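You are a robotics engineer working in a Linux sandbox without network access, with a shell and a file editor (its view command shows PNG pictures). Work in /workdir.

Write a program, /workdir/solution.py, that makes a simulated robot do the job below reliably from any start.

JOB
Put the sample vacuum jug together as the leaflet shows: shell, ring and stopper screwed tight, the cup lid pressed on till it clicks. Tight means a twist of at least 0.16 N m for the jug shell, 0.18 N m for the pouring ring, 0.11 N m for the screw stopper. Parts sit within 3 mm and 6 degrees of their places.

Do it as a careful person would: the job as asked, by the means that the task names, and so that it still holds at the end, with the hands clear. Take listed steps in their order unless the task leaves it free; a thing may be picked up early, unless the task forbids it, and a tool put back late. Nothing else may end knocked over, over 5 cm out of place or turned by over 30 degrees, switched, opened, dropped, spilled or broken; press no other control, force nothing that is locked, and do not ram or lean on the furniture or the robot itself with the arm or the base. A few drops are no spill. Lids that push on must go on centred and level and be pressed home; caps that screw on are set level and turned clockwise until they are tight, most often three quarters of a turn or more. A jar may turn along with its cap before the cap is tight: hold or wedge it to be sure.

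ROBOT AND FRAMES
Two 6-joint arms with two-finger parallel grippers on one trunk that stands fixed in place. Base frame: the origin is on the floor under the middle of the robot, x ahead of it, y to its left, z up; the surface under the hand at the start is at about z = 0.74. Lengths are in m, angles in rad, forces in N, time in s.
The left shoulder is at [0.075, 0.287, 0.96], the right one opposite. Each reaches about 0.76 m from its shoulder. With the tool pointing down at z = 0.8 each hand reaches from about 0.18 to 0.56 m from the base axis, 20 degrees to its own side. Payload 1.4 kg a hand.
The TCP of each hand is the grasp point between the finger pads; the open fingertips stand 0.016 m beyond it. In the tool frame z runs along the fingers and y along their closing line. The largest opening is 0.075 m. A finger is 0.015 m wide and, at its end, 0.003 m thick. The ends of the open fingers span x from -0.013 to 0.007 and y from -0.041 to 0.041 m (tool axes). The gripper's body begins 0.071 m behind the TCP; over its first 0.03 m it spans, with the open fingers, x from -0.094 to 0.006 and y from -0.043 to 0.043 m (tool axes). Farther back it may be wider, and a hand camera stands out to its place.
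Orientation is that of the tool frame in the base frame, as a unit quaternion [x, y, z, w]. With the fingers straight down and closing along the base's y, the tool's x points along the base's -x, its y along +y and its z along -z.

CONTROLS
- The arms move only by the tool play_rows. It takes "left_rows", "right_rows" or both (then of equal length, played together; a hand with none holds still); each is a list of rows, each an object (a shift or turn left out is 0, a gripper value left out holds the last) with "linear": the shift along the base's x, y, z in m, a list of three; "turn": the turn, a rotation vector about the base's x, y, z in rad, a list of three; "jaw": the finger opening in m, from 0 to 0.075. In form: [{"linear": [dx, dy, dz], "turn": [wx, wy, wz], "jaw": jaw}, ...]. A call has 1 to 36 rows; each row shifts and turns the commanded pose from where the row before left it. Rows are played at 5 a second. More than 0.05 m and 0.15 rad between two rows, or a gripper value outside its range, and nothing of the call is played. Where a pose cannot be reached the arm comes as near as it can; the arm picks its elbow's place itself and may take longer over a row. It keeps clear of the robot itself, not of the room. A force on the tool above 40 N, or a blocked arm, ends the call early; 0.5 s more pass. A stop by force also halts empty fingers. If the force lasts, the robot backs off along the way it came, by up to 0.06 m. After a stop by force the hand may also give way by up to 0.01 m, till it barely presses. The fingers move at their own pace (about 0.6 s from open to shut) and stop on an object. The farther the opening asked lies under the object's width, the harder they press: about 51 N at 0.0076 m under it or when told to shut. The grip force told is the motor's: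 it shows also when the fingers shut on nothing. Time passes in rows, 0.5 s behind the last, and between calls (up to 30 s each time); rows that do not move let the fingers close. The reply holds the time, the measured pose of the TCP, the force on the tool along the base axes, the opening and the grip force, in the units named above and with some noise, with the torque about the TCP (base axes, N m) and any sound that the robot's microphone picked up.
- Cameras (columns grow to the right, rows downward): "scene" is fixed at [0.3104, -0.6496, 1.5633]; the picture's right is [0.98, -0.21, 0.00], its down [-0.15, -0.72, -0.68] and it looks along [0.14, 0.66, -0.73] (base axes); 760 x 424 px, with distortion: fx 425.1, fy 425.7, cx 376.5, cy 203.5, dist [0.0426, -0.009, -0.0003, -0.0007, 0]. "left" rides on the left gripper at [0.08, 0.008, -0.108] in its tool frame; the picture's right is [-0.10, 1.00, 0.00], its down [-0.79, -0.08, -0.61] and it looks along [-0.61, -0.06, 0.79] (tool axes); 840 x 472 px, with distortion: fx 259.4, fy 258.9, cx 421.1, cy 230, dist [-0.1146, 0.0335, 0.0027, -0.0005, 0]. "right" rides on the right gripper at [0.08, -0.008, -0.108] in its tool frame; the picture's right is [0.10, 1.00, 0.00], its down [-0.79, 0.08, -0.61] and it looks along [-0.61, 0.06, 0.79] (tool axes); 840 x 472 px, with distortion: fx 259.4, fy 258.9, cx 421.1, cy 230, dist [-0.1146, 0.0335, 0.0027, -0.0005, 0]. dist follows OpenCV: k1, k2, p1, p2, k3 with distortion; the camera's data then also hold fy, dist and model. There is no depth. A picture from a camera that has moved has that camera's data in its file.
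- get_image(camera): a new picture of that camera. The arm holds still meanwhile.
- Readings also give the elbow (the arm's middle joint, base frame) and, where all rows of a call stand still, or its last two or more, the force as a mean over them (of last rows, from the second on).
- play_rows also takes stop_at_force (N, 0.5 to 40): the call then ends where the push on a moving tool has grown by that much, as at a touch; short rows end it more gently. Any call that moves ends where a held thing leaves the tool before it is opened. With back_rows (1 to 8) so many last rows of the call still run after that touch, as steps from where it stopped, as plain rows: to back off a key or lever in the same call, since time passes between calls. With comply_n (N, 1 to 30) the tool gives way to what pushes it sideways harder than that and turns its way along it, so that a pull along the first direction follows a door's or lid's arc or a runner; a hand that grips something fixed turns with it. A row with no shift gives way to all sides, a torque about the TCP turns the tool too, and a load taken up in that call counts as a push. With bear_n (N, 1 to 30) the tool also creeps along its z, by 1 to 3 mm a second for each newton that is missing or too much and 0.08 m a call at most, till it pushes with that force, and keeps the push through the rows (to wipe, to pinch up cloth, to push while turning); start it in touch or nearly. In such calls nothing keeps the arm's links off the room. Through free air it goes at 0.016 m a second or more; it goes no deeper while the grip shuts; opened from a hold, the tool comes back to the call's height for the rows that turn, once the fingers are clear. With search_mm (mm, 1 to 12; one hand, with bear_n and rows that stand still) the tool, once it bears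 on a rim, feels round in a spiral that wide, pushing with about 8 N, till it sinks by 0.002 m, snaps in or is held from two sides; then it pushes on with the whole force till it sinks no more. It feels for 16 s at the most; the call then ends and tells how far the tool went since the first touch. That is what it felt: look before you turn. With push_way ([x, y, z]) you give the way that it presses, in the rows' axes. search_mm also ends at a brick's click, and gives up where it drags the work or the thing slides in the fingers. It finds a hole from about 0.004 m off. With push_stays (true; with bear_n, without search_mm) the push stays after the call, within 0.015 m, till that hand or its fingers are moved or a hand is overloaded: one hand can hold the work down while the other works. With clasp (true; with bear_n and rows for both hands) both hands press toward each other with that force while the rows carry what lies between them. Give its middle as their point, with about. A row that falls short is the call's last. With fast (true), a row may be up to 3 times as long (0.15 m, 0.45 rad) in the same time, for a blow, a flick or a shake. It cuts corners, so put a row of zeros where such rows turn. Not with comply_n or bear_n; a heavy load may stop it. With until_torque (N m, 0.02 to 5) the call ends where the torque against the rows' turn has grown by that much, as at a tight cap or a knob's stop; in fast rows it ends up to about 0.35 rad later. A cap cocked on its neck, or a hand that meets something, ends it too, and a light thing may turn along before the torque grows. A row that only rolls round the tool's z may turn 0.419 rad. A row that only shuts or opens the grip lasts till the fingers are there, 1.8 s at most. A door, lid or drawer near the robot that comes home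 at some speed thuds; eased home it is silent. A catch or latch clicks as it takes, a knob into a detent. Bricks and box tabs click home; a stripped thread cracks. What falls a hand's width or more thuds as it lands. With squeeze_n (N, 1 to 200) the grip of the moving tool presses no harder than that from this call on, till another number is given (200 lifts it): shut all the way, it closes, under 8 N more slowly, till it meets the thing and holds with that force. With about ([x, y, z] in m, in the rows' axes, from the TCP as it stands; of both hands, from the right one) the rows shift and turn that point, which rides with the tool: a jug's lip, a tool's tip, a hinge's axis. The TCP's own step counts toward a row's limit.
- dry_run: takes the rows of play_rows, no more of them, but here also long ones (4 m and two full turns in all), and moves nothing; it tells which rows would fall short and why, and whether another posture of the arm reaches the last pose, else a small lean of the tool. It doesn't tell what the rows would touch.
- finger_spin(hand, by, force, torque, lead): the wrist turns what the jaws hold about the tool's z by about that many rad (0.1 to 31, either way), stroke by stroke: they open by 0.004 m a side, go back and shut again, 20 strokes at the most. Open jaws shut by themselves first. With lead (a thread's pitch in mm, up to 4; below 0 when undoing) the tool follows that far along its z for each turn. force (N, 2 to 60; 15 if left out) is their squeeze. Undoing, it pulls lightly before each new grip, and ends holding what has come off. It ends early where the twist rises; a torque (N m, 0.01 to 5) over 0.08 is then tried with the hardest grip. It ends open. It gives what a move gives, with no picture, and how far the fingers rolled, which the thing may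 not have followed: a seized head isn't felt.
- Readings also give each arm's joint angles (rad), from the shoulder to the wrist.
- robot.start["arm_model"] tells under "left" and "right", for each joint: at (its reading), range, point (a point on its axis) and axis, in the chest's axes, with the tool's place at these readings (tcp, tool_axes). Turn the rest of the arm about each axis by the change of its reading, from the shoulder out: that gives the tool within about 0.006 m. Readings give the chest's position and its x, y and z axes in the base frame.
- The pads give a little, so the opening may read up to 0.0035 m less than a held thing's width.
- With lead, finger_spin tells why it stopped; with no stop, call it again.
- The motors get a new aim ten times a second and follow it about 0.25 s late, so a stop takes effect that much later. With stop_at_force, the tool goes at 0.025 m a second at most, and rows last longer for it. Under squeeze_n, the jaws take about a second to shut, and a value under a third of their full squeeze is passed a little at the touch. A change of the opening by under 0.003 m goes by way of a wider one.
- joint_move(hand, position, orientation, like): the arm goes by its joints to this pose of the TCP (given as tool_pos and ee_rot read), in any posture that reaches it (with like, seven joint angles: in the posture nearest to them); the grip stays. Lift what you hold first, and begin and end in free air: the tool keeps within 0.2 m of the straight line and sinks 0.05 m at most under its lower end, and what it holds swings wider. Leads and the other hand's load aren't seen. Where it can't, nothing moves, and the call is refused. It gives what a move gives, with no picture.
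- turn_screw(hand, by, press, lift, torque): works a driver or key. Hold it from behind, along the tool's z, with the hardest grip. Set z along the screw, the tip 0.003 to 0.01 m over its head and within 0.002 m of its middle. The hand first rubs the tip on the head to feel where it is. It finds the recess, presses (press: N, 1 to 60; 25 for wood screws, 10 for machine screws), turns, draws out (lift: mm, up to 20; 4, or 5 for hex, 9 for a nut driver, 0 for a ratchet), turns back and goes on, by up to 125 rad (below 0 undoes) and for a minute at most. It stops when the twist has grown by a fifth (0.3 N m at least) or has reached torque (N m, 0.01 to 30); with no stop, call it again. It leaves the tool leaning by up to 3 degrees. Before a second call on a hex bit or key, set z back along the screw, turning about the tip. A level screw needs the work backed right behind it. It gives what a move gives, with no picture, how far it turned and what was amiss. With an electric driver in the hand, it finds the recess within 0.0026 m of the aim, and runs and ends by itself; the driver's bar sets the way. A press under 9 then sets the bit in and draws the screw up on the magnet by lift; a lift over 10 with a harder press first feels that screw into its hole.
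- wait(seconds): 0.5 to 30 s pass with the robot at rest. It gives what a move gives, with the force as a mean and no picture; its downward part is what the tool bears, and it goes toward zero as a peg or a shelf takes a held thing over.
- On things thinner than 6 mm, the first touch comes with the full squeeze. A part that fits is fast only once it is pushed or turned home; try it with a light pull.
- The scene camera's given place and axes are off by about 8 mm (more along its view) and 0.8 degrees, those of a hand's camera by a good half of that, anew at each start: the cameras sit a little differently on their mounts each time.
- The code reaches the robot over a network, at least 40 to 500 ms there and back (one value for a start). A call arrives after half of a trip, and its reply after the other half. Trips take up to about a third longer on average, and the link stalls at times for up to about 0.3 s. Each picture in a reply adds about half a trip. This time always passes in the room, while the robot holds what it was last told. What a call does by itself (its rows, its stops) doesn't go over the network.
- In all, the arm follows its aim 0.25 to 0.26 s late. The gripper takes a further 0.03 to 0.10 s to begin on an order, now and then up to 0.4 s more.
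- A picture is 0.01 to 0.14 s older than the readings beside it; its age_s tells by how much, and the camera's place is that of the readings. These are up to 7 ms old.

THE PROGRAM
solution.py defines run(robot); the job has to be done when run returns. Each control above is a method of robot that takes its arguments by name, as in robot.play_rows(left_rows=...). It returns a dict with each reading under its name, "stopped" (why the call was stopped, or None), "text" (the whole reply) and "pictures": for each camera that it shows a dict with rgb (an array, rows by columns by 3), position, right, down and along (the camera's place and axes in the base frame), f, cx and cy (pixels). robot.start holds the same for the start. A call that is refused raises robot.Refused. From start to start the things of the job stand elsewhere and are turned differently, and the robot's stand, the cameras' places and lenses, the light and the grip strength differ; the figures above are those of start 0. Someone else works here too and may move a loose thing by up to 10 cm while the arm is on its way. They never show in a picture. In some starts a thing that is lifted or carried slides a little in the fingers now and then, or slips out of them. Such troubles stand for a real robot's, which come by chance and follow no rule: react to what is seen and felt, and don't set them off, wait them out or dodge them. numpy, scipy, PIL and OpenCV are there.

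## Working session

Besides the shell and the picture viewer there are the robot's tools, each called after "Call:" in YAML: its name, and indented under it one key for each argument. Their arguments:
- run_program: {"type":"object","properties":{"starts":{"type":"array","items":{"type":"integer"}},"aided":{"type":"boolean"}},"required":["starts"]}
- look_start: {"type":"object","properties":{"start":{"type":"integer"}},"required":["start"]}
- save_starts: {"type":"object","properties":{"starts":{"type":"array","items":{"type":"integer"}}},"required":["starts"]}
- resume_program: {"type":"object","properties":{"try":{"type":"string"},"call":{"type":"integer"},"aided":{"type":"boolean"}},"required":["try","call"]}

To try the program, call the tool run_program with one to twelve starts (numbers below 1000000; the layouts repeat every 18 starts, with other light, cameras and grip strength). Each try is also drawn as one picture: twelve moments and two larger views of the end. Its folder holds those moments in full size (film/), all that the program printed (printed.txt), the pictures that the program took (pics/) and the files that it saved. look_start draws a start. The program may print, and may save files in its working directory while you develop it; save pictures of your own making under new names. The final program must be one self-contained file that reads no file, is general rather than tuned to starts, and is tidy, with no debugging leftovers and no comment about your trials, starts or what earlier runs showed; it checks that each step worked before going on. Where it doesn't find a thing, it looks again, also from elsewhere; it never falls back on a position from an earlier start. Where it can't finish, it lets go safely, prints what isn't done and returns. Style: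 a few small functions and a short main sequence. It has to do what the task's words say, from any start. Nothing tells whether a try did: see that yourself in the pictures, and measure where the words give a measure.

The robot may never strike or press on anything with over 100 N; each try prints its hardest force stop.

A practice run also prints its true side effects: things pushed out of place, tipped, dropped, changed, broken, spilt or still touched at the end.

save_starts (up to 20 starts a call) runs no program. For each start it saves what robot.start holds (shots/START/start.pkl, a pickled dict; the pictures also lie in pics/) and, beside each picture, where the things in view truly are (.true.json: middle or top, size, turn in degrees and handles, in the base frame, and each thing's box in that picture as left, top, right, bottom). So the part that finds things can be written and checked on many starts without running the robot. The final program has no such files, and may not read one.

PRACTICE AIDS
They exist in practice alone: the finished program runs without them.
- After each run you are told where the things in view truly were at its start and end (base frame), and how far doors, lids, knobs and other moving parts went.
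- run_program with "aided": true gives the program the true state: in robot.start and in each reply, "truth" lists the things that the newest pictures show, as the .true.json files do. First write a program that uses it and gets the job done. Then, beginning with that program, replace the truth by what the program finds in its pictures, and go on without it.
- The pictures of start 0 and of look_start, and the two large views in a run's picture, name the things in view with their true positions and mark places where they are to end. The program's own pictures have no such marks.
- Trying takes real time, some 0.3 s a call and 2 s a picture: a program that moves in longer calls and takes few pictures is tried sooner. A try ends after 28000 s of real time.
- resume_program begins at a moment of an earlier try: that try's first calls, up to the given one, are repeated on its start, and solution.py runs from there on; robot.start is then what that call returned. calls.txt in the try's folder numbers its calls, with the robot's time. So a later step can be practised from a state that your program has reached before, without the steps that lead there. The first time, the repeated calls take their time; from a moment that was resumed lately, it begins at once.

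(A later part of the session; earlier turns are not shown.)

```bash
cd /workdir && ls && wc -l src/*.py && cat src/a_geo.py src/b_things.py
```

```text
ba0.py
ba1.py
ba2.py
ba3.py
ba4.py
dv.py
e1.py
e2.py
e3.py
ef.py
em.py
em2.py
kin.py
lib0.py
mont.py
pics
runs
shots
show1.py
show2.py
solution.py
src
start0
tri.py
v
  111 src/a_geo.py
  156 src/b_things.py
  239 src/c_vision.py
   76 src/d_arm.py
    7 src/dev.py
    7 src/e_survey.py
  596 total
"""Puts the sample vacuum jug together in the order of its leaflet.

Both arms are first calibrated against the work board with their own cameras. Every part is then
found by matching its outline, picked up, measured in the fingers, set on the jug and checked.
"""
import itertools

import cv2
import numpy as np
from scipy.optimize import least_squares
from scipy.spatial.transform import Rotation

MM, DEG = 1e-3, np.pi / 180
UP = np.array([0.0, 0.0, 1.0])
RANDOM = np.random.default_rng(1)


class Trouble(Exception):
    """A step did not work out."""


# ---------------------------------------------------------------- poses (4 x 4 matrices)

def unit(v):
    return v / np.maximum(np.linalg.norm(v, axis=-1, keepdims=True), 1e-12)


def shift(x=0.0, y=0.0, z=0.0):
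    pose = np.eye(4)
    pose[:3, 3] = x, y, z
    return pose


def turn(axis, angle):
    i, j = (axis + 1) % 3, (axis + 2) % 3
    pose = np.eye(4)
    pose[i, i] = pose[j, j] = np.cos(angle)
    pose[j, i], pose[i, j] = np.sin(angle), -np.sin(angle)
    return pose


def inverse(pose):
    back = np.eye(4)
    back[:3, :3] = pose[:3, :3].T
    back[:3, 3] = -pose[:3, 3] @ pose[:3, :3]
    return back


def carry(pose, points):
    return points @ pose[:3, :3].T + pose[:3, 3]


def nudged(pose, step):
    """The pose shifted by step[:3] and turned about its own origin by step[3:], in base axes."""
    moved = pose.copy()
    moved[:3, 3] += step[:3]
    moved[:3, :3] = Rotation.from_rotvec(step[3:]).as_matrix() @ pose[:3, :3]
    return moved


def gap(start, end):
    """The step that nudges start onto end."""
    return np.r_[end[:3, 3] - start[:3, 3], Rotation.from_matrix(end[:3, :3] @ start[:3, :3].T).as_rotvec()]


def aligned(pose, axis):
    """The pose turned by the shortest way until its z lies along axis."""
    normal = np.cross(pose[:3, 2], axis)
    angle = np.arctan2(np.linalg.norm(normal), pose[:3, 2] @ axis)
    return nudged(pose, np.r_[0, 0, 0, (unit(normal) if normal.any() else pose[:3, 0]) * angle])


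def lean(pose):
    return np.arccos(np.clip(pose[2, 2], -1, 1))


# ---------------------------------------------------------------- the arms' kinematics

SIDE = {"left": 1, "right": -1}
JOINT_LOW = np.array([-2.583, -1.535, 0.035, -1.535, 0.035, -2.059])
JOINT_HIGH = np.array([3.019, 2.059, 3.054, 1.535, 3.106, 2.059])
UPPER_ARM, FOREARM, FOREARM_BEND, WRIST, HAND, CRANK = 0.264, 0.25224, 0.24017, 0.074, 0.1663, 0.044


def links(side, q):
    """Poses of the shoulder, elbow, wrist, hand and tool at joint angles q."""
    shoulder = shift(0.06, 0.3 * side, 0.96) @ turn(2, -side * q[0]) @ shift(0.02) @ turn(1, q[1])
    elbow = shoulder @ shift(z=UPPER_ARM) @ turn(1, q[2] - FOREARM_BEND)
    wrist = elbow @ shift(z=FOREARM) @ turn(1, q[3] + FOREARM_BEND)
    hand = wrist @ shift(z=WRIST) @ turn(0, -side * (q[4] - np.pi / 2))
    return shoulder, elbow, wrist, hand, hand @ turn(2, -side * q[5]) @ shift(CRANK, 0, HAND)


def joints_for(side, tool):
    """Joint angles for a tool pose; a pose out of reach gives a straight arm."""
    centre = tool[:3, 3] - CRANK * tool[:3, 0] - HAND * tool[:3, 2] - (0.06, 0.3 * side, 0.96)
    yaw = np.arctan2(centre[1], centre[0])
    m = turn(2, -yaw) @ tool
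    pitch = np.arctan2(m[0, 2], m[2, 2]) % (2 * np.pi)
    out, up = np.hypot(*centre[:2]) - 0.02 - WRIST * np.sin(pitch), centre[2] - WRIST * np.cos(pitch)
    bend = np.arccos(np.clip((out ** 2 + up ** 2 - UPPER_ARM ** 2 - FOREARM ** 2) / (2 * UPPER_ARM * FOREARM), -1, 1))
    lift = np.arctan2(out, up) - np.arctan2(FOREARM * np.sin(bend), UPPER_ARM + FOREARM * np.cos(bend))
    return np.array([-side * yaw, lift, bend + FOREARM_BEND, pitch - lift - bend - FOREARM_BEND,
                     np.pi / 2 + side * np.arcsin(np.clip(m[1, 2], -1, 1)), -side * np.arctan2(m[1, 0], m[1, 1])])


def tool_pose(place, yaw=0.0, pitch=0.0, roll=0.0):
    """Fingers down, then leaning away from the robot by pitch and to the side by roll."""
    return shift(*place) @ turn(2, yaw) @ turn(0, roll) @ turn(1, np.pi - pitch)


# ---------------------------------------------------------------- the things and their shapes

TABLE_Z, BOARD_Z = 0.740, 0.749
BOARD_HALF = np.array([0.16, 0.44])
FIXTURES = {"post": (-0.010, -0.190), "socket": (-0.125, -0.275)}  # on the board, from its middle

# Sections of the turned shapes: (radius, height) in mm, counter-clockwise.
SECTIONS = {
    "base": [(0, 0), (51, 0), (51, 9.5), (46.5, 9.5), (46.5, 21), (44, 21), (44, 4), (6.5, 4), (6.5, 9.5), (0, 9.5)],
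    "cushion": [(8, 0), (29, 0), (29, 13), (26, 13), (26, 8.5), (8, 8.5)],
    "liner": [(0, 0), (23, 0), (40, 18), (40, 99.5), (22.5, 125), (17, 125), (17, 160), (15.5, 160), (15.5, 110), (0, 110)],
    "seal": [(18.2, 0), (22.4, 0), (22.4, 12), (18.2, 12)],
    "shell": [(47.5, 0), (50.5, 0), (50.5, 104), (48.5, 112), (44.5, 119), (30.5, 138), (25.7, 138), (25.7, 168),
              (23, 168), (23, 130), (47.5, 104)],
    "handle": [(26.5, 0), (31, 0), (31, 14), (26.5, 14)],
    "ring": [(26.5, 0), (29.5, 0), (29.5, 20), (21.8, 20), (21.8, 29.5), (15.7, 29.5), (15.7, 16.5), (26.5, 16.5)],
    "stopper": [(0, 0), (13, 0), (13, 30), (19, 30), (19, 45.5), (0, 45.5)],
    "cup": [(24, 0), (27, 0), (27, 34), (0, 34), (0, 31), (24, 31)],
    "post": [(0, 0), (50.2, 0), (50.2, 22), (30.7, 22), (30.7, 95), (25.3, 95), (25.3, 111), (0, 111)],
    "socket": [(14, 0), (20, 0), (20, 12), (14, 12)],
}
BOW = np.array([(31, 0, 7), (62, 0, 4), (80, 0, -18), (80, 0, -62), (68, 0, -84), (55, 0, -86)]) * MM
BOW_RADIUS = 6 * MM
COLOURS = {"base": "teal", "cushion": "red", "liner": "grey", "seal": "grey", "shell": "teal", "handle": "teal",
           "ring": "grey", "stopper": "black", "cup": "teal"}


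class Turned:
    """A solid of revolution about the z axis of its frame."""

    def __init__(self, section, frame=np.eye(4)):
        self.corners, self.frame = np.array(section, float) * MM, frame
        self.sides = np.roll(self.corners, -1, 0) - self.corners
        self.ways = unit(self.sides)
        self.normals = self.ways[:, ::-1] * (1, -1)
        self.radius, self.height = self.corners.max(0)

    def hides(self, points, eye):
        """Which of the points lie behind the solid, seen from eye."""
        back = inverse(self.frame)
        p = carry(back, points)
        ray = carry(back, eye) - p
        rise = np.where(np.abs(self.sides[:, 1]) < 1e-6, 1e-6, self.sides[:, 1])
        slope, above = self.sides[:, 0] / rise, p[:, 2:] - self.corners[:, 1]
        r0, r1 = self.corners[:, 0] + slope * above, slope * ray[:, 2:]
        a = (ray[:, :2] ** 2).sum(1)[:, None] - r1 * r1
        b = (p[:, :2] * ray[:, :2]).sum(1)[:, None] - r0 * r1
        square = b * b - a * ((p[:, :2] ** 2).sum(1)[:, None] - r0 * r0)
        t = (np.sqrt(np.maximum(square, 0)) * np.array([-1, 1])[:, None, None] - b) / (a + 1e-30)
        along = (above + t * ray[:, 2:]) / rise
        return ((square > 0) & (t > 0) & (t < 1) & (along >= 0) & (along <= 1)).any((0, 2))

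    def outline(self, eye, step):
        """Points on the rims and flanks seen from eye, with their tangents and outward normals."""
        x, y, z = carry(inverse(self.frame), eye)
        facing, rows = np.arctan2(y, x), []
        for i, (corner, side, way, normal) in enumerate(zip(self.corners, self.sides, self.ways, self.normals)):
            if corner[0] > 0 and way @ self.ways[i - 1] < 0.85:
                angles = facing + np.linspace(0, 2 * np.pi, max(8, int(2 * np.pi * corner[0] / step)), endpoint=False)
                rows.append(np.c_[angles, np.tile([*corner, 0, 0, 1, *unit(normal + self.normals[i - 1])], (len(angles), 1))])
            graze = (normal @ corner - normal[1] * z) / (normal[0] * np.hypot(x, y) + 1e-12)
            if normal[0] > 1e-3 and abs(graze) < 1:
                count = max(1, int(np.linalg.norm(side) / step))
                spots = corner + ((np.arange(count) + 0.5) / count)[:, None] * side
                for angle in facing + np.arccos(graze) * np.array([1, -1]):
                    rows.append(np.c_[np.full(count, angle), spots, np.tile([*way, 0, *normal], (count, 1))])
        angle, r, h, tr, th, around, nr, nh = np.vstack(rows).T[:, :, None]
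        out = np.c_[np.cos(angle), np.sin(angle), 0 * angle]
        axes = self.frame[:3, :3].T
        return (carry(self.frame, r * out + h * UP), (tr * out + th * UP + around * np.cross(UP, out)) @ axes,
                (nr * out + nh * UP) @ axes)

    def skin(self, step):
        """Points spread over the surface."""
        rings = [corner + side * f for corner, side in zip(self.corners, self.sides)
                 for f in np.arange(0, 1, step / np.linalg.norm(side))]
        return carry(self.frame, np.array([(r * np.cos(a), r * np.sin(a), h) for r, h in rings
                                           for a in np.linspace(0, 2 * np.pi, max(6, int(2 * np.pi * r / step)), endpoint=False)]))

    def distance(self, points):
        """Distance of points from the surface, below zero inside."""
        p = carry(inverse(self.frame), points)
        rel = np.c_[np.hypot(p[:, 0], p[:, 1]), p[:, 2]][:, None] - self.corners
        along = np.clip((rel * self.sides).sum(2) / (self.sides ** 2).sum(1), 0, 1)
        apart = np.linalg.norm(rel - along[..., None] * self.sides, axis=2)
        apart[:, (self.corners[:, 0] == 0) & (self.sides[:, 0] == 0)] = 1
        level = rel[..., 1] / np.where(self.sides[:, 1] == 0, 1e-12, self.sides[:, 1])
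        inside = ((level >= 0) & (level < 1) & (level * self.sides[:, 0] > rel[..., 0])).sum(1) % 2
        return apart.min(1) * (1 - 2 * inside)


def rod(start, end, radius):
    length = np.linalg.norm(end - start) / MM
    return Turned([(0, 0), (radius / MM, 0), (radius / MM, length), (0, length)], aligned(shift(*start), unit(end - start)))


class Thing:
    """A rigid thing: its solids and, once found, its pose (origin in the middle of its foot)."""

    def __init__(self, name, pose=None):
        self.name, self.pose = name, pose
        self.solids = [Turned(SECTIONS[name])]
        self.radius, self.height = self.solids[0].radius, self.solids[0].height
        if name == "handle":
            self.solids += [rod(a, b, BOW_RADIUS) for a, b in zip(BOW, BOW[1:])]
        self.skin = np.vstack([solid.skin(7 * MM) for solid in self.solids])

    def hides(self, points, eye, pose=None):
        back = inverse(self.pose if pose is None else pose)
        return np.any([solid.hides(carry(back, points), carry(back, eye)) for solid in self.solids], 0)

    def outline(self, eye, step, pose):
        parts = [solid.outline(carry(inverse(pose), eye), step) for solid in self.solids]
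        parts[1:] = [[a[np.abs(part[1] @ solid.frame[:3, 2]) > 0.9] for a in part] for part, solid in zip(parts[1:], self.solids[1:])]
        points, tangents, normals = (np.vstack(column) for column in zip(*parts))
        seen = ~self.hides(carry(pose, points + 0.3 * MM * normals), eye, pose)
        return carry(pose, points[seen]), tangents[seen] @ pose[:3, :3].T

    def distance(self, points):
        return np.min([solid.distance(carry(inverse(self.pose), points)) for solid in self.solids], 0)


class Board:
    """The work board with its two wooden fixtures; the origin is the middle of its top."""
    name = "board"

    def __init__(self, pose):
        self.pose = pose
        self.fixtures = [(Thing(name), shift(*place)) for name, place in FIXTURES.items()]

    def hides(self, points, eye, pose=None):
        pose = self.pose if pose is None else pose
        return np.any([thing.hides(points, eye, pose @ place) for thing, place in self.fixtures], 0)

    def outline(self, eye, step, pose):
        parts = [thing.outline(eye, step, pose @ place) for thing, place in self.fixtures]
        corners = carry(pose, np.c_[BOARD_HALF * [(-1, -1), (1, -1), (1, 1), (-1, 1)], np.zeros(4)])
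        for a, b in zip(corners, np.roll(corners, -1, 0)):
            points, way = np.linspace(a, b, int(np.linalg.norm(b - a) / step / 1.5)), unit(b - a)
            for drop in (0, BOARD_Z - TABLE_Z)[:1 + ((eye - a) @ np.cross(way, UP) > 0.05)]:
                parts.append((points - drop * UP, np.tile(way, (len(points), 1))))
        points, tangents = (np.vstack(column) for column in zip(*parts))
        seen = ~self.hides(points + 3 * MM * unit(eye - points), eye, pose)
        return points[seen], tangents[seen]

    def inside(self, points):
        """How far points lie within the board's edge, seen from above."""
        return (BOARD_HALF - np.abs(carry(inverse(self.pose), points)[..., :2])).min(-1)

    def floor(self, points):
        return np.where(self.inside(points) > 0, BOARD_Z, TABLE_Z)

    def distance(self, points):
        return np.min([thing.solids[0].distance(carry(inverse(self.pose @ place), points)) for thing, place in self.fixtures], 0)
```

```bash
cd /workdir && cat src/c_vision.py src/d_arm.py src/e_survey.py src/dev.py e3.py
```

```text
# ---------------------------------------------------------------- seeing

# One finger in the tool frame (mm, y from its pad outwards): its pointed end and its root.
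FINGER = [np.array(piece) * MM for piece in (
    [(7, 0, 15.5), (-4.5, 0, 15.5), (7, 2, 15.5), (-4.5, 2, 15.5), (7, 0, -12), (7, 7.5, -12), (-26, 0, -12), (-20, 7.5, -12)],
    [(7, 0, -12), (7, 7.5, -12), (-26, 0, -12), (-20, 7.5, -12), (7, 24, -51), (7, 24, -70), (7, 3, -70), (-62, 3, -63), (-45, 24, -70)])]
PALM = np.array(list(itertools.product((8, -94), (-50, 50), (-63, -100)))) * MM


def sample(image, pixels):
    flat = pixels.reshape(-1, 2).astype(np.float32)
    rows = np.resize(flat, (len(flat) // 4096 + 1, 4096 if len(flat) > 4095 else len(flat) + 1, 2))
    values = cv2.remap(image, rows, None, cv2.INTER_LINEAR, borderMode=cv2.BORDER_REPLICATE)
    return values.reshape(-1, *image.shape[2:])[:len(flat)].reshape(*pixels.shape[:-1], *image.shape[2:])


def camera_pose(picture):
    pose = shift(*picture["position"])
    pose[:3, :3] = Rotation.from_matrix(np.array([picture[k] for k in ("right", "down", "along")]).T).as_matrix()
    return pose


class View:
    """One picture of a hand camera, with the joint angles at which it was taken."""

    def __init__(self, arm, picture, width):
        self.arm, self.rgb, self.width, self.wobble = arm, picture["rgb"], width, np.zeros(6)
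        self.q = joints_for(arm.side, camera_pose(picture) @ inverse(arm.given_mount))
        self.focal = np.array([picture["f"], picture.get("fy", picture["f"])], np.float32)
        self.centre = np.array([picture["cx"] - 0.8, picture["cy"] - 1.0], np.float32)
        self.lens = [float(k) for k in picture.get("dist", np.zeros(4))[:4]]
        self.gain = 128 / np.maximum(np.percentile(self.rgb[:300].reshape(-1, 3), 65, axis=0), 20)
        self.mask = self.gripper_mask()

    @property
    def pose(self):
        return nudged(self.arm.tool_at(self.q) @ self.arm.mount, self.wobble)

    def colours(self, blur):
        """The picture with its greys made neutral and of middle brightness."""
        return cv2.GaussianBlur((self.rgb * self.gain).astype(np.float32), (0, 0), blur)

    def pixels(self, local):
        """Pixels of points in the camera's frame; far off the picture where they are not in front."""
        k1, k2, p1, p2 = self.lens
        depth = np.maximum(local[..., 2], 1e-3)
        x, y = np.clip(local[..., 0] / depth, -4, 4), np.clip(local[..., 1] / depth, -4, 4)
        r2 = x * x + y * y
        scale = 1 + r2 * (k1 + k2 * r2) + 2 * (p1 * y + p2 * x)
        return np.stack([x * scale + p2 * r2, y * scale + p1 * r2], -1) * self.focal + self.centre

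    def project(self, points):
        return self.pixels(carry(inverse(self.pose).astype(np.float32), points))

    def gripper_mask(self):
        mask = np.zeros(self.rgb.shape[:2], np.uint8)
        fingers = [(piece + (0, self.width / 2, 0)) * (1, side, 1) for piece in FINGER for side in (1, -1)]
        for corners in fingers + [PALM]:
            hull = cv2.convexHull(self.pixels(carry(inverse(self.arm.mount), corners)).round().astype(np.int32))
            cv2.fillConvexPoly(mask, hull, 1)
        mask[[0, -1]] = mask[:, [0, -1]] = 1
        return cv2.dilate(mask, cv2.getStructuringElement(cv2.MORPH_ELLIPSE, (7, 7) if self.arm.calibrated else (25, 25)))

    def shows(self, pixels):
        return sample(self.mask, pixels) == 0

    def outline(self, thing, pose, others=(), spacing=3):
        """Outline of the thing at pose, without what the gripper or the others hide."""
        eye = self.pose[:3, 3]
        step = max(1.5 * MM, spacing * np.linalg.norm(eye - pose[:3, 3]) / self.focal[0])
        points, tangents = thing.outline(eye, step, pose)
        seen = self.shows(self.project(points))
        for other in others:
            if other is not thing and seen.any():
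                seen[seen] = ~other.hides(points[seen] + MM * unit(eye - points[seen]), eye)
        return points[seen], tangents[seen]

    def edges(self, points, tangents, reach):
        """The strongest edges across each outline point: offsets (px), strengths (0 to 1) and px per m."""
        back = inverse(self.pose)
        local = carry(back, points)
        at = self.pixels(local)
        along = unit(self.pixels(local + 1e-4 * tangents @ back[:3, :3].T) - at)
        across = along[:, ::-1] * (1, -1)
        gain = np.stack([((self.pixels(local + 1e-5 * axis) - at) * across).sum(1) / 1e-5 for axis in back[:3, :3].T], 1)
        steps = np.arange(-reach - 1, reach + 1.1, 0.5)
        line = at[:, None] + steps[:, None] * across[:, None]
        light = (self.colours(0.6) / 128) ** 2
        light = np.mean([sample(light, line + k * along[:, None]) for k in (-1, 0, 1)], 0)
        slope = np.linalg.norm(light[:, 2:] - light[:, :-2], axis=2)
        before, peak, after = slope[:, :-2], slope[:, 1:-1], slope[:, 2:]
        offsets = steps[2:-2] + np.clip(0.25 * (before - after) / np.minimum(before - 2 * peak + after, -1e-9), -0.5, 0.5)
        contrast = 64 * peak / np.sqrt(light[:, 2:-2].mean(2) + 0.02)
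        contrast *= (peak >= before) & (peak > after) & self.shows(line[:, 2:-2])
        best = np.argsort(-contrast, 1)[:, :6]
        return np.take_along_axis(offsets, best, 1), np.clip((np.take_along_axis(contrast, best, 1) - 4) / 14, 0, 1), gain

    def grain(self, blur):
        """Edge directions as doubled-angle vectors, of length 1 on clear edges."""
        image = np.sqrt(self.colours(1.0) + 8) * 23
        gx, gy = cv2.Sobel(image, -1, 1, 0) / 8, cv2.Sobel(image, -1, 0, 1) / 8
        power = (gx * gx + gy * gy).sum(2)
        weight = np.clip((np.sqrt(power) - 1) / 9, 0, 1) / (power + 1e-3) * (self.mask == 0)
        return cv2.GaussianBlur(np.dstack([(gx * gx - gy * gy).sum(2), 2 * (gx * gy).sum(2)]) * weight[..., None], (0, 0), blur)


def colour_match(rgb, colour):
    """From 0 to 1: how well balanced pixels match a named colour."""
    r, g, b = np.moveaxis(rgb, -1, 0) + 6
    warm, yellow, bright = (r - g) / (r + g), (g - b) / (g + b), (r + g + b) / 3
    margins = {"teal": [(-warm - 0.06) / 0.08],
               "red": [(warm - 0.17) / 0.08, (warm - yellow - 0.05) / 0.08],
               "wood": [(warm - 0.04) / 0.04, (yellow - 0.1) / 0.06, (yellow - warm + 0.02) / 0.04],
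               "black": [(105 - bright) / 30, (0.14 - np.abs(warm)) / 0.06],
               "grey": [(0.12 - np.abs(warm)) / 0.06, (0.14 - yellow) / 0.06, (bright - 45) / 40]}[colour]
    return np.clip(np.min(margins, 0), 0, 1).astype(np.float32)


def settle(offsets, strengths, jacobian, prior, spread, widths, tries=0):
    """The parameter step that lays the outline points on edges, with the tolerance narrowing by widths."""
    def weigh(moved, width):
        return strengths * np.exp(-0.5 * ((offsets - moved[:, None]) / width) ** 2)

    def descend(step, widths):
        for width in np.repeat(widths, 5):
            moved = jacobian @ step
            votes = weigh(moved, width)
            total = votes.sum(1)
            weight = total / (total + 0.15) / (2 * width) ** 2
            miss = (votes * offsets).sum(1) / (total + 1e-9) - moved
            normal = jacobian.T @ (jacobian * weight[:, None]) + np.diag(spread ** -2.0)
            step = step + 1.4 * np.linalg.solve(normal, jacobian.T @ (weight * miss) + (prior - step) / spread ** 2)
        return step

    def score(step, width):
        return np.log1p(weigh(jacobian @ step, width).sum(1) / 0.15).sum() / 4 - 0.5 * (((step - prior) / spread) ** 2).sum()

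    found = [descend(np.zeros(len(prior)), widths)]
    seeds = sorted(prior + RANDOM.normal(size=(tries, len(prior))) * spread, key=lambda seed: -score(seed, 2.0))
    found += [descend(seed, [w for w in widths if w <= 2]) for seed in seeds[:5]]
    return max(found, key=lambda step: score(step, widths[-1]))


def widths_for(reach):
    return [w for w in (12, 8, 5, 3, 2, 1.3, 0.8) if w <= reach / 2]


def rigid_jacobian(points, gain, origin):
    return np.c_[gain, np.cross(points - origin, gain)]


def fit_pose(thing, views, pose, spread, others=(), reach=6, frames=None):
    """Fits the thing's outline to the views, starting from pose; returns the pose and the share of it that matches.

    spread is the doubt in shift and turn along the axes in which pose is given. These are the base
    axes, or else one frame for each view, such as the tool's for a thing in the fingers.
    """
    start, match = pose, 0.0
    for k, tries in ((reach, 150 * (reach > 5)), (4, 0), (2.5, 0)):
        rows = []
        for view, frame in zip(views, frames or [np.eye(4)] * len(views)):
            points, tangents = view.outline(thing, frame @ pose, others)
            if len(points) > 5:
                offsets, strengths, gain = view.edges(points, tangents, k)
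                rows.append((offsets, strengths, rigid_jacobian(carry(inverse(frame), points), gain @ frame[:3, :3], pose[:3, 3])))
        if not rows:
            return start, 0.0
        offsets, strengths, jacobian = (np.vstack(column) for column in zip(*rows))
        step = settle(offsets, strengths, jacobian, gap(pose, start), np.array(spread), widths_for(k), tries)
        pose = nudged(pose, step)
        match = (strengths * (np.abs(offsets - (jacobian @ step)[:, None]) < 1.0)).max(1).sum() / (len(offsets) + 10)
    return pose, match


# ---------------------------------------------------------------- calibrating the arms

# Doubt in an arm's joint zeros, its foot, and its camera's place and axes on the gripper.
ARM_DOUBT = np.r_[np.array([1, 1, 1, 4, 4, 4]) * DEG, np.array([3, 3, 3, 4, 4, 9]) * MM, np.full(3, 0.4 * DEG)]
WOBBLE = np.r_[np.full(3, 0.4 * MM), np.full(3, 0.08 * DEG)]
LEVEL = np.array([20 * MM, 20 * MM, 0.05 * MM, 0.02 * DEG, 0.02 * DEG, 5 * DEG])


def rough_calibration(views, arms):
    """First figures for the wrists' errors and the board's place, from where the wooden post shows."""
    sightings = []
    for view in views:
        wood = ((colour_match(view.colours(1.5), "wood") > 0.5) & (view.mask == 0)).astype(np.uint8)
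        count, labels, stats, middles = cv2.connectedComponentsWithStats(wood)
        best = 1 + np.argmax(stats[1:, 4]) if count > 1 else 0
        if best and stats[best, 4] > 700:
            cut = view.mask[cv2.dilate((labels == best).astype(np.uint8), np.ones((5, 5))) > 0].any()
            sightings.append((view, middles[best], 15 if cut else 3))
    if len(sightings) < 4:
        raise Trouble("the work board is not in sight")
    free = [3, 4, 5, 11]

    def misses(x):
        for arm, errors in zip(arms, x[2:].reshape(2, -1)):
            arm.set_errors(np.bincount(free, errors, 15))
        seen = [(view.project(np.array([*x[:2], BOARD_Z + 0.045])) - middle) / doubt for view, middle, doubt in sightings]
        return np.r_[np.ravel(seen), x[2:] / np.tile(ARM_DOUBT[free], 2)]

    x = least_squares(misses, np.r_[0.5, -0.1, np.zeros(8)], loss="soft_l1").x
    x = least_squares(misses, x, loss="cauchy").x
    misses(x)
    return Board(shift(*(x[:2] - FIXTURES["post"]), BOARD_Z))


def calibrate(views, arms, things, reaches):
    """Fits the arms' errors and the poses of the things together, so that all outlines match."""
    spread = np.concatenate([ARM_DOUBT] * 2 + [WOBBLE] * len(views) + [LEVEL] * len(things))
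    first_thing = 30 + 6 * len(views)
    for reach in reaches:
        rows = []
        for i, view in enumerate(views):
            pose, errors, effect = view.pose, view.arm.errors, []
            for change in np.eye(15) * 1e-5:
                view.arm.set_errors(errors + change)
                effect.append(gap(pose, view.pose) / 1e-5)
            view.arm.set_errors(errors)
            for j, thing in enumerate(things):
                points, tangents = view.outline(thing, thing.pose, things, spacing=5)
                if len(points) > 5:
                    offsets, strengths, gain = view.edges(points, tangents, reach)
                    jacobian, camera = np.zeros((len(points), len(spread))), -rigid_jacobian(points, gain, pose[:3, 3])
                    jacobian[:, 15 * arms.index(view.arm):][:, :15] = camera @ np.array(effect).T
                    jacobian[:, 30 + 6 * i:][:, :6] = camera
                    jacobian[:, first_thing + 6 * j:][:, :6] = rigid_jacobian(points, gain, thing.pose[:3, 3])
                    rows.append((offsets, strengths, jacobian))
        prior = -np.concatenate([arm.errors for arm in arms] + [view.wobble for view in views] + [np.zeros(6)] * len(things))
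        step = settle(*(np.vstack(column) for column in zip(*rows)), prior, spread, widths_for(reach))
        for arm, change in zip(arms, step[:30].reshape(2, 15)):
            arm.set_errors(arm.errors + change)
        for view, change in zip(views, step[30:first_thing].reshape(-1, 6)):
            view.wobble = view.wobble + change
        for thing, change in zip(things, step[first_thing:].reshape(-1, 6)):
            thing.pose = nudged(thing.pose, change * (1, 1, 0, 0, 0, 1))


# ---------------------------------------------------------------- one arm

class Arm:
    """One arm. Poses are true ones: the calibrated errors of its readings are allowed for."""

    def __init__(self, robot, name):
        self.robot, self.name, self.side = robot, name, SIDE[name]
        self.read(robot.start)
        self.command = self.reading
        self.given_mount = inverse(self.reading) @ camera_pose(robot.start["pictures"][name])
        self.calibrated = False
        self.set_errors(np.zeros(15))

    def set_errors(self, errors):
        home = np.array([0, 0.4, 1.8, 0.94, np.pi / 2, 0])
        self.errors = errors
        self.foot = shift(*(errors[6:9] + (links(self.side, home)[-1] - links(self.side, home + errors[:6])[-1])[:3, 3]))
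        self.mount = self.given_mount @ nudged(np.eye(4), errors[9:])

    def read(self, reply):
        self.reply = reply
        self.reading = shift(*reply[self.name + "_tool_pos"])
        rough = links(self.side, np.delete(reply[self.name + "_joint angles"], 2))[-1]
        self.reading[:3, :3] = rough[:3, :3]
        self.q = joints_for(self.side, self.reading)
        self.width = reply[self.name + "_width"]
        self.force = np.array(reply.get(self.name + "_mean force") or reply[self.name + "_contact_force"])
        self.moment = np.array(reply[self.name + "_moment"])

    def tool_at(self, q):
        return self.foot @ links(self.side, q + self.errors[:6])[-1]

    @property
    def tool(self):
        return self.tool_at(self.q)

    def joints(self, tool):
        return joints_for(self.side, inverse(self.foot) @ tool) - self.errors[:6]

    def slack(self, tool):
        """How far (rad) the arm is from its joint limits and from being straight; below zero out of reach."""
        q = self.joints(tool)
        true = q + self.errors[:6]
        return min((np.minimum(q, true) - JOINT_LOW).min(), (JOINT_HIGH - np.maximum(q, true)).min(), (q[2] - FOREARM_BEND - 0.3) / 2)

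    def play(self, commands, jaw=None, rest=0, **options):
        """Plays commanded poses as rows; returns why it was stopped, if it was."""
        rows = []
        for command in commands:
            step, self.command = gap(self.command, command), command
            rows.append({"linear": step[:3].tolist(), "turn": step[3:].tolist()})
        rows += [{} for _ in range(rest)]
        if jaw is not None:
            rows[0]["jaw"] = float(np.clip(jaw, 0, 0.075))
        for first in range(0, len(rows), 36):
            self.read(self.robot.play_rows(**{self.name + "_rows": rows[first:first + 36]}, **options))
            if self.reply["stopped"]:
                self.command = self.reading
                break
        return self.reply["stopped"]

    def swing(self, waypoints, pace=1.0, **options):
        """Goes through the joint angles in waypoints on straight lines in joint space."""
        commands, q = [], joints_for(self.side, self.command)
        for goal in waypoints:
            fine = [links(self.side, q + (goal - q) * f)[-1] for f in np.linspace(0, 1, 9)]
            steps = np.array([gap(a, b) for a, b in zip(fine, fine[1:])])
            size = max(np.linalg.norm(steps[:, :3], axis=1).max() / 0.042, np.linalg.norm(steps[:, 3:], axis=1).max() / 0.13)
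            commands += [links(self.side, q + (goal - q) * f)[-1] for f in np.linspace(0, 1, int(8 * size / pace) + 2)[1:]]
            q = goal
        return self.play(commands, **options)

    def look(self):
        return View(self, self.robot.get_image(camera=self.name)["pictures"][self.name], self.width)


# Joint angles, the same for either arm, that hold the hand well above everything on the table.
SURVEY = np.array([(-0.54, 0.14, 1.52, 1.38, 1.52, -0.54), (-0.24, 0.45, 1.15, 1.13, 1.75, -0.77), (0.22, 0.62, 0.88, 1.35, 1.6, -0.6),
                   (0.65, 0.35, 1.25, 1.10, 1.80, 0.98), (0.92, 0.40, 1.28, 1.38, 1.60, -0.38), (0.42, 0.06, 1.68, 1.38, 1.25, 0.30),
                   (-0.05, -0.22, 1.75, 1.28, 1.19, -1.1)])
PARKED = np.array([-0.93, -0.07, 1.72, 1.30, 1.57, -0.42])


import pickle,time,sys
np.set_printoptions(precision=4,suppress=True,linewidth=200)
OUT=None
def log(*a):
    global OUT
    if OUT is None: OUT=open('out.txt','w')
    print(*a,file=OUT,flush=True)
class Rec:
    def __init__(s,robot): s.r=robot; s.start=robot.start; s.Refused=robot.Refused; s.log=[]
    def __getattr__(s,n):
        def f(**k):
            r=getattr(s.r,n)(**k); s.log.append((n,k,r)); return r
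        return f
    def save(s): pickle.dump((s.start,s.log),open('rec.pkl','wb'))
def run(robot):
    robot=Rec(robot)
    arms=[Arm(robot,n) for n in SIDE]
    for a in arms: a.swing([PARKED])
    for a in arms:
        for p in SURVEY:
            q=p; a.swing([q],rest=1); a.look(); log(a.name,np.degrees(a.q-q).round(2),a.reply['stopped'])
        a.swing([PARKED])
    robot.get_image(camera='scene')
    robot.save()
```

View /workdir/start0/pics/000_scene.png

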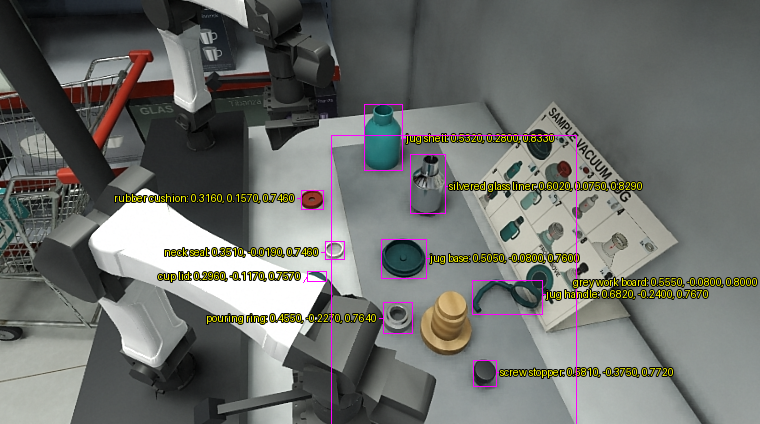

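```bash
cd /workdir && ls runs runs/004_start0 runs/004_start0/pics shots/0 shots/0/pics && cat mont.py dv.py && cat shots/0/pics/000_scene.true.json | head -c 3500
```

```text
runs:
002_start0
003_start0
004_start0
004_start11
004_start14
004_start7

runs/004_start0:
calls.txt
film
film.png
out.txt
pics
printed.txt
rec.pkl
solution.py

runs/004_start0/pics:
000_left.json
000_left.png
000_right.json
000_right.png
000_scene.json
000_scene.png
005_left.json
005_left.png
007_left.json
007_left.png
009_left.json
009_left.png
012_left.json
012_left.png
014_left.json
014_left.png
017_left.json
017_left.png
019_left.json
019_left.png
023_right.json
023_right.png
025_right.json
025_right.png
028_right.json
028_right.png
030_right.json
030_right.png
033_right.json
033_right.png
035_right.json
035_right.png
038_right.json
038_right.png
040_scene.json
040_scene.png

shots/0:
pics
start.pkl

shots/0/pics:
000_left.json
000_left.png
000_left.true.json
000_right.json
000_right.png
000_right.true.json
000_scene.json
000_scene.png
000_scene.true.json
import sys,cv2,numpy as np
def mont(ims,cols=2,out='v/m.png',scale=1):
    h=max(i.shape[0] for i in ims); w=max(i.shape[1] for i in ims)
    ims=[cv2.copyMakeBorder(i,0,h-i.shape[0],0,w-i.shape[1],0) for i in ims]
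    while len(ims)%cols: ims.append(np.zeros_like(ims[0]))
    m=np.vstack([np.hstack(ims[i:i+cols]) for i in range(0,len(ims),cols)])
    if scale!=1: m=cv2.resize(m,None,fx=scale,fy=scale,interpolation=cv2.INTER_CUBIC if scale>1 else cv2.INTER_AREA)
    cv2.imwrite('/workdir/'+out,m)
if __name__=='__main__':
    ims=[]
    for f in sys.argv[3:]:
        im=cv2.imread(f); cv2.putText(im,f.split('/')[-1][:-4],(5,20),0,0.7,(0,255,255),2); ims.append(im)
    mont(ims,int(sys.argv[1]),scale=float(sys.argv[2]))
import numpy as np,cv2,pickle
from kin import *
from mont import mont
np.set_printoptions(precision=4,suppress=True,linewidth=200)
def camof(pic):
    M=np.array([pic['right'],pic['down'],pic['along']],float); u,_,vt=np.linalg.svd(M)
    return np.array(pic['position'],float),(u@vt).T
def pix(pic,X):
    z=np.maximum(X[...,2],1e-3); x=X[...,0]/z; y=X[...,1]/z; r2=x*x+y*y; k1,k2,p1,p2,k3=pic['dist']
    k=1+k1*r2+k2*r2*r2
    return np.stack([pic['f']*(x*k+2*p1*x*y+p2*(r2+2*x*x))+pic['cx'],pic['fy']*(y*k+p1*(r2+2*y*y)+2*p2*x*y)+pic['cy']],-1)
def view(pic,C,R,P,size,n=400,gain=True,lines=None):
    d=np.array(P)-C; D=np.linalg.norm(d); d/=D; r=np.cross(d,[0,0,1.]); r/=np.linalg.norm(r); dn=np.cross(d,r)
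    g=(np.arange(n)-n/2+.5)/n*size
    X=np.array(P)+g[None,:,None]*r+g[:,None,None]*dn
    uv=pix(pic,(X-C)@R).astype('f4')
    im=cv2.remap(np.ascontiguousarray(pic['rgb'][:,:,::-1]),uv[...,0],uv[...,1],cv2.INTER_CUBIC)
    if gain: im=(255*(im/255.)**0.7).astype('uint8')
    if lines is not None:
        for col,Q in lines:
            Q=Q-C; Q=Q*(D/(Q@d))[:,None]
            for a,b in zip(Q@r,Q@dn): cv2.circle(im,(int((a/size*n+n/2-.5)*16),int((b/size*n+n/2-.5)*16)),12,col,-1,cv2.LINE_AA,4)
    return im
{"time_s": 0.0, "things": [{"name": "rubber cushion", "centre": [0.316, 0.157, 0.746], "size": [0.058, 0.058, 0.013], "yaw": 92.0, "tilt": 0, "foot_top_z": [0.74, 0.753], "box": [301, 190, 323, 209]}, {"name": "silvered glass liner", "centre": [0.602, 0.075, 0.829], "size": [0.08, 0.08, 0.16], "yaw": 104.0, "tilt": 0, "foot_top_z": [0.749, 0.909], "box": [410, 154, 445, 213]}, {"name": "neck seal", "centre": [0.351, -0.019, 0.746], "size": [0.045, 0.045, 0.012], "yaw": 163.0, "tilt": 0, "foot_top_z": [0.74, 0.752], "box": [325, 241, 344, 259]}, {"name": "jug handle", "centre": [0.682, -0.24, 0.767], "size": [0.118, 0.062, 0.105], "yaw": 129.0, "tilt": 92, "foot_top_z": [0.722, 0.813], "box": [472, 280, 542, 314]}, {"name": "jug shell", "centre": [0.532, 0.28, 0.833], "size": [0.101, 0.101, 0.168], "yaw": 169.0, "tilt": 0, "foot_top_z": [0.749, 0.917], "box": [364, 104, 402, 170]}, {"name": "pouring ring", "centre": [0.455, -0.227, 0.764], "size": [0.059, 0.059, 0.03], "yaw": 115.0, "tilt": 0, "foot_top_z": [0.749, 0.779], "box": [383, 302, 412, 333]}, {"name": "screw stopper", "centre": [0.581, -0.375, 0.772], "size": [0.038, 0.038, 0.046], "yaw": -136.0, "tilt": 0, "foot_top_z": [0.749, 0.795], "box": [473, 360, 496, 386]}, {"name": "cup lid", "centre": [0.296, -0.117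, 0.757], "size": [0.054, 0.054, 0.034], "yaw": 98.0, "tilt": 0, "foot_top_z": [0.74, 0.774], "box": [307, 271, 326, 281]}, {"name": "tea towel", "centre": [0.323, -0.597, 0.78], "corners": [[0.403, -0.567, 0.745], [0.201, -0.562, 0.789], [0.193, -0.585, 0.797], [0.442, -0.625, 0.756]], "top_z": 0.832, "own_corners": [[0.295, -0.564, 0.745], [0.418, -0.642, 0.745], [0.387, -0.558, 0.745], [0.222, -0.571, 0.745]], "lies_open": 0.17}, {"name": "blue towel tub", "centre": [0.34, -0.615, 0.767], "size": [0.14, 0.26, 0.055], "yaw": -90.0, "tilt": 0, "foot_top_z": [0.74, 0.795]}, {"name": "jug base", "centre": [0.505, -0.08, 0.76], "size": [0.102, 0.102, 0.022], "yaw": -90.0, "tilt": 0, "foot_top_z": [0.749, 0.771], "box": [381, 239, 426, 278]}, {"name": "grey work board", "centre": [0.555, -0.08, 0.8], "size": [0.88, 0.32, 0.12], "yaw": -90.0, "tilt": 0, "foot_top_z": [0.74, 0.86], "box": [331, 135, 576, 427]}]}
```

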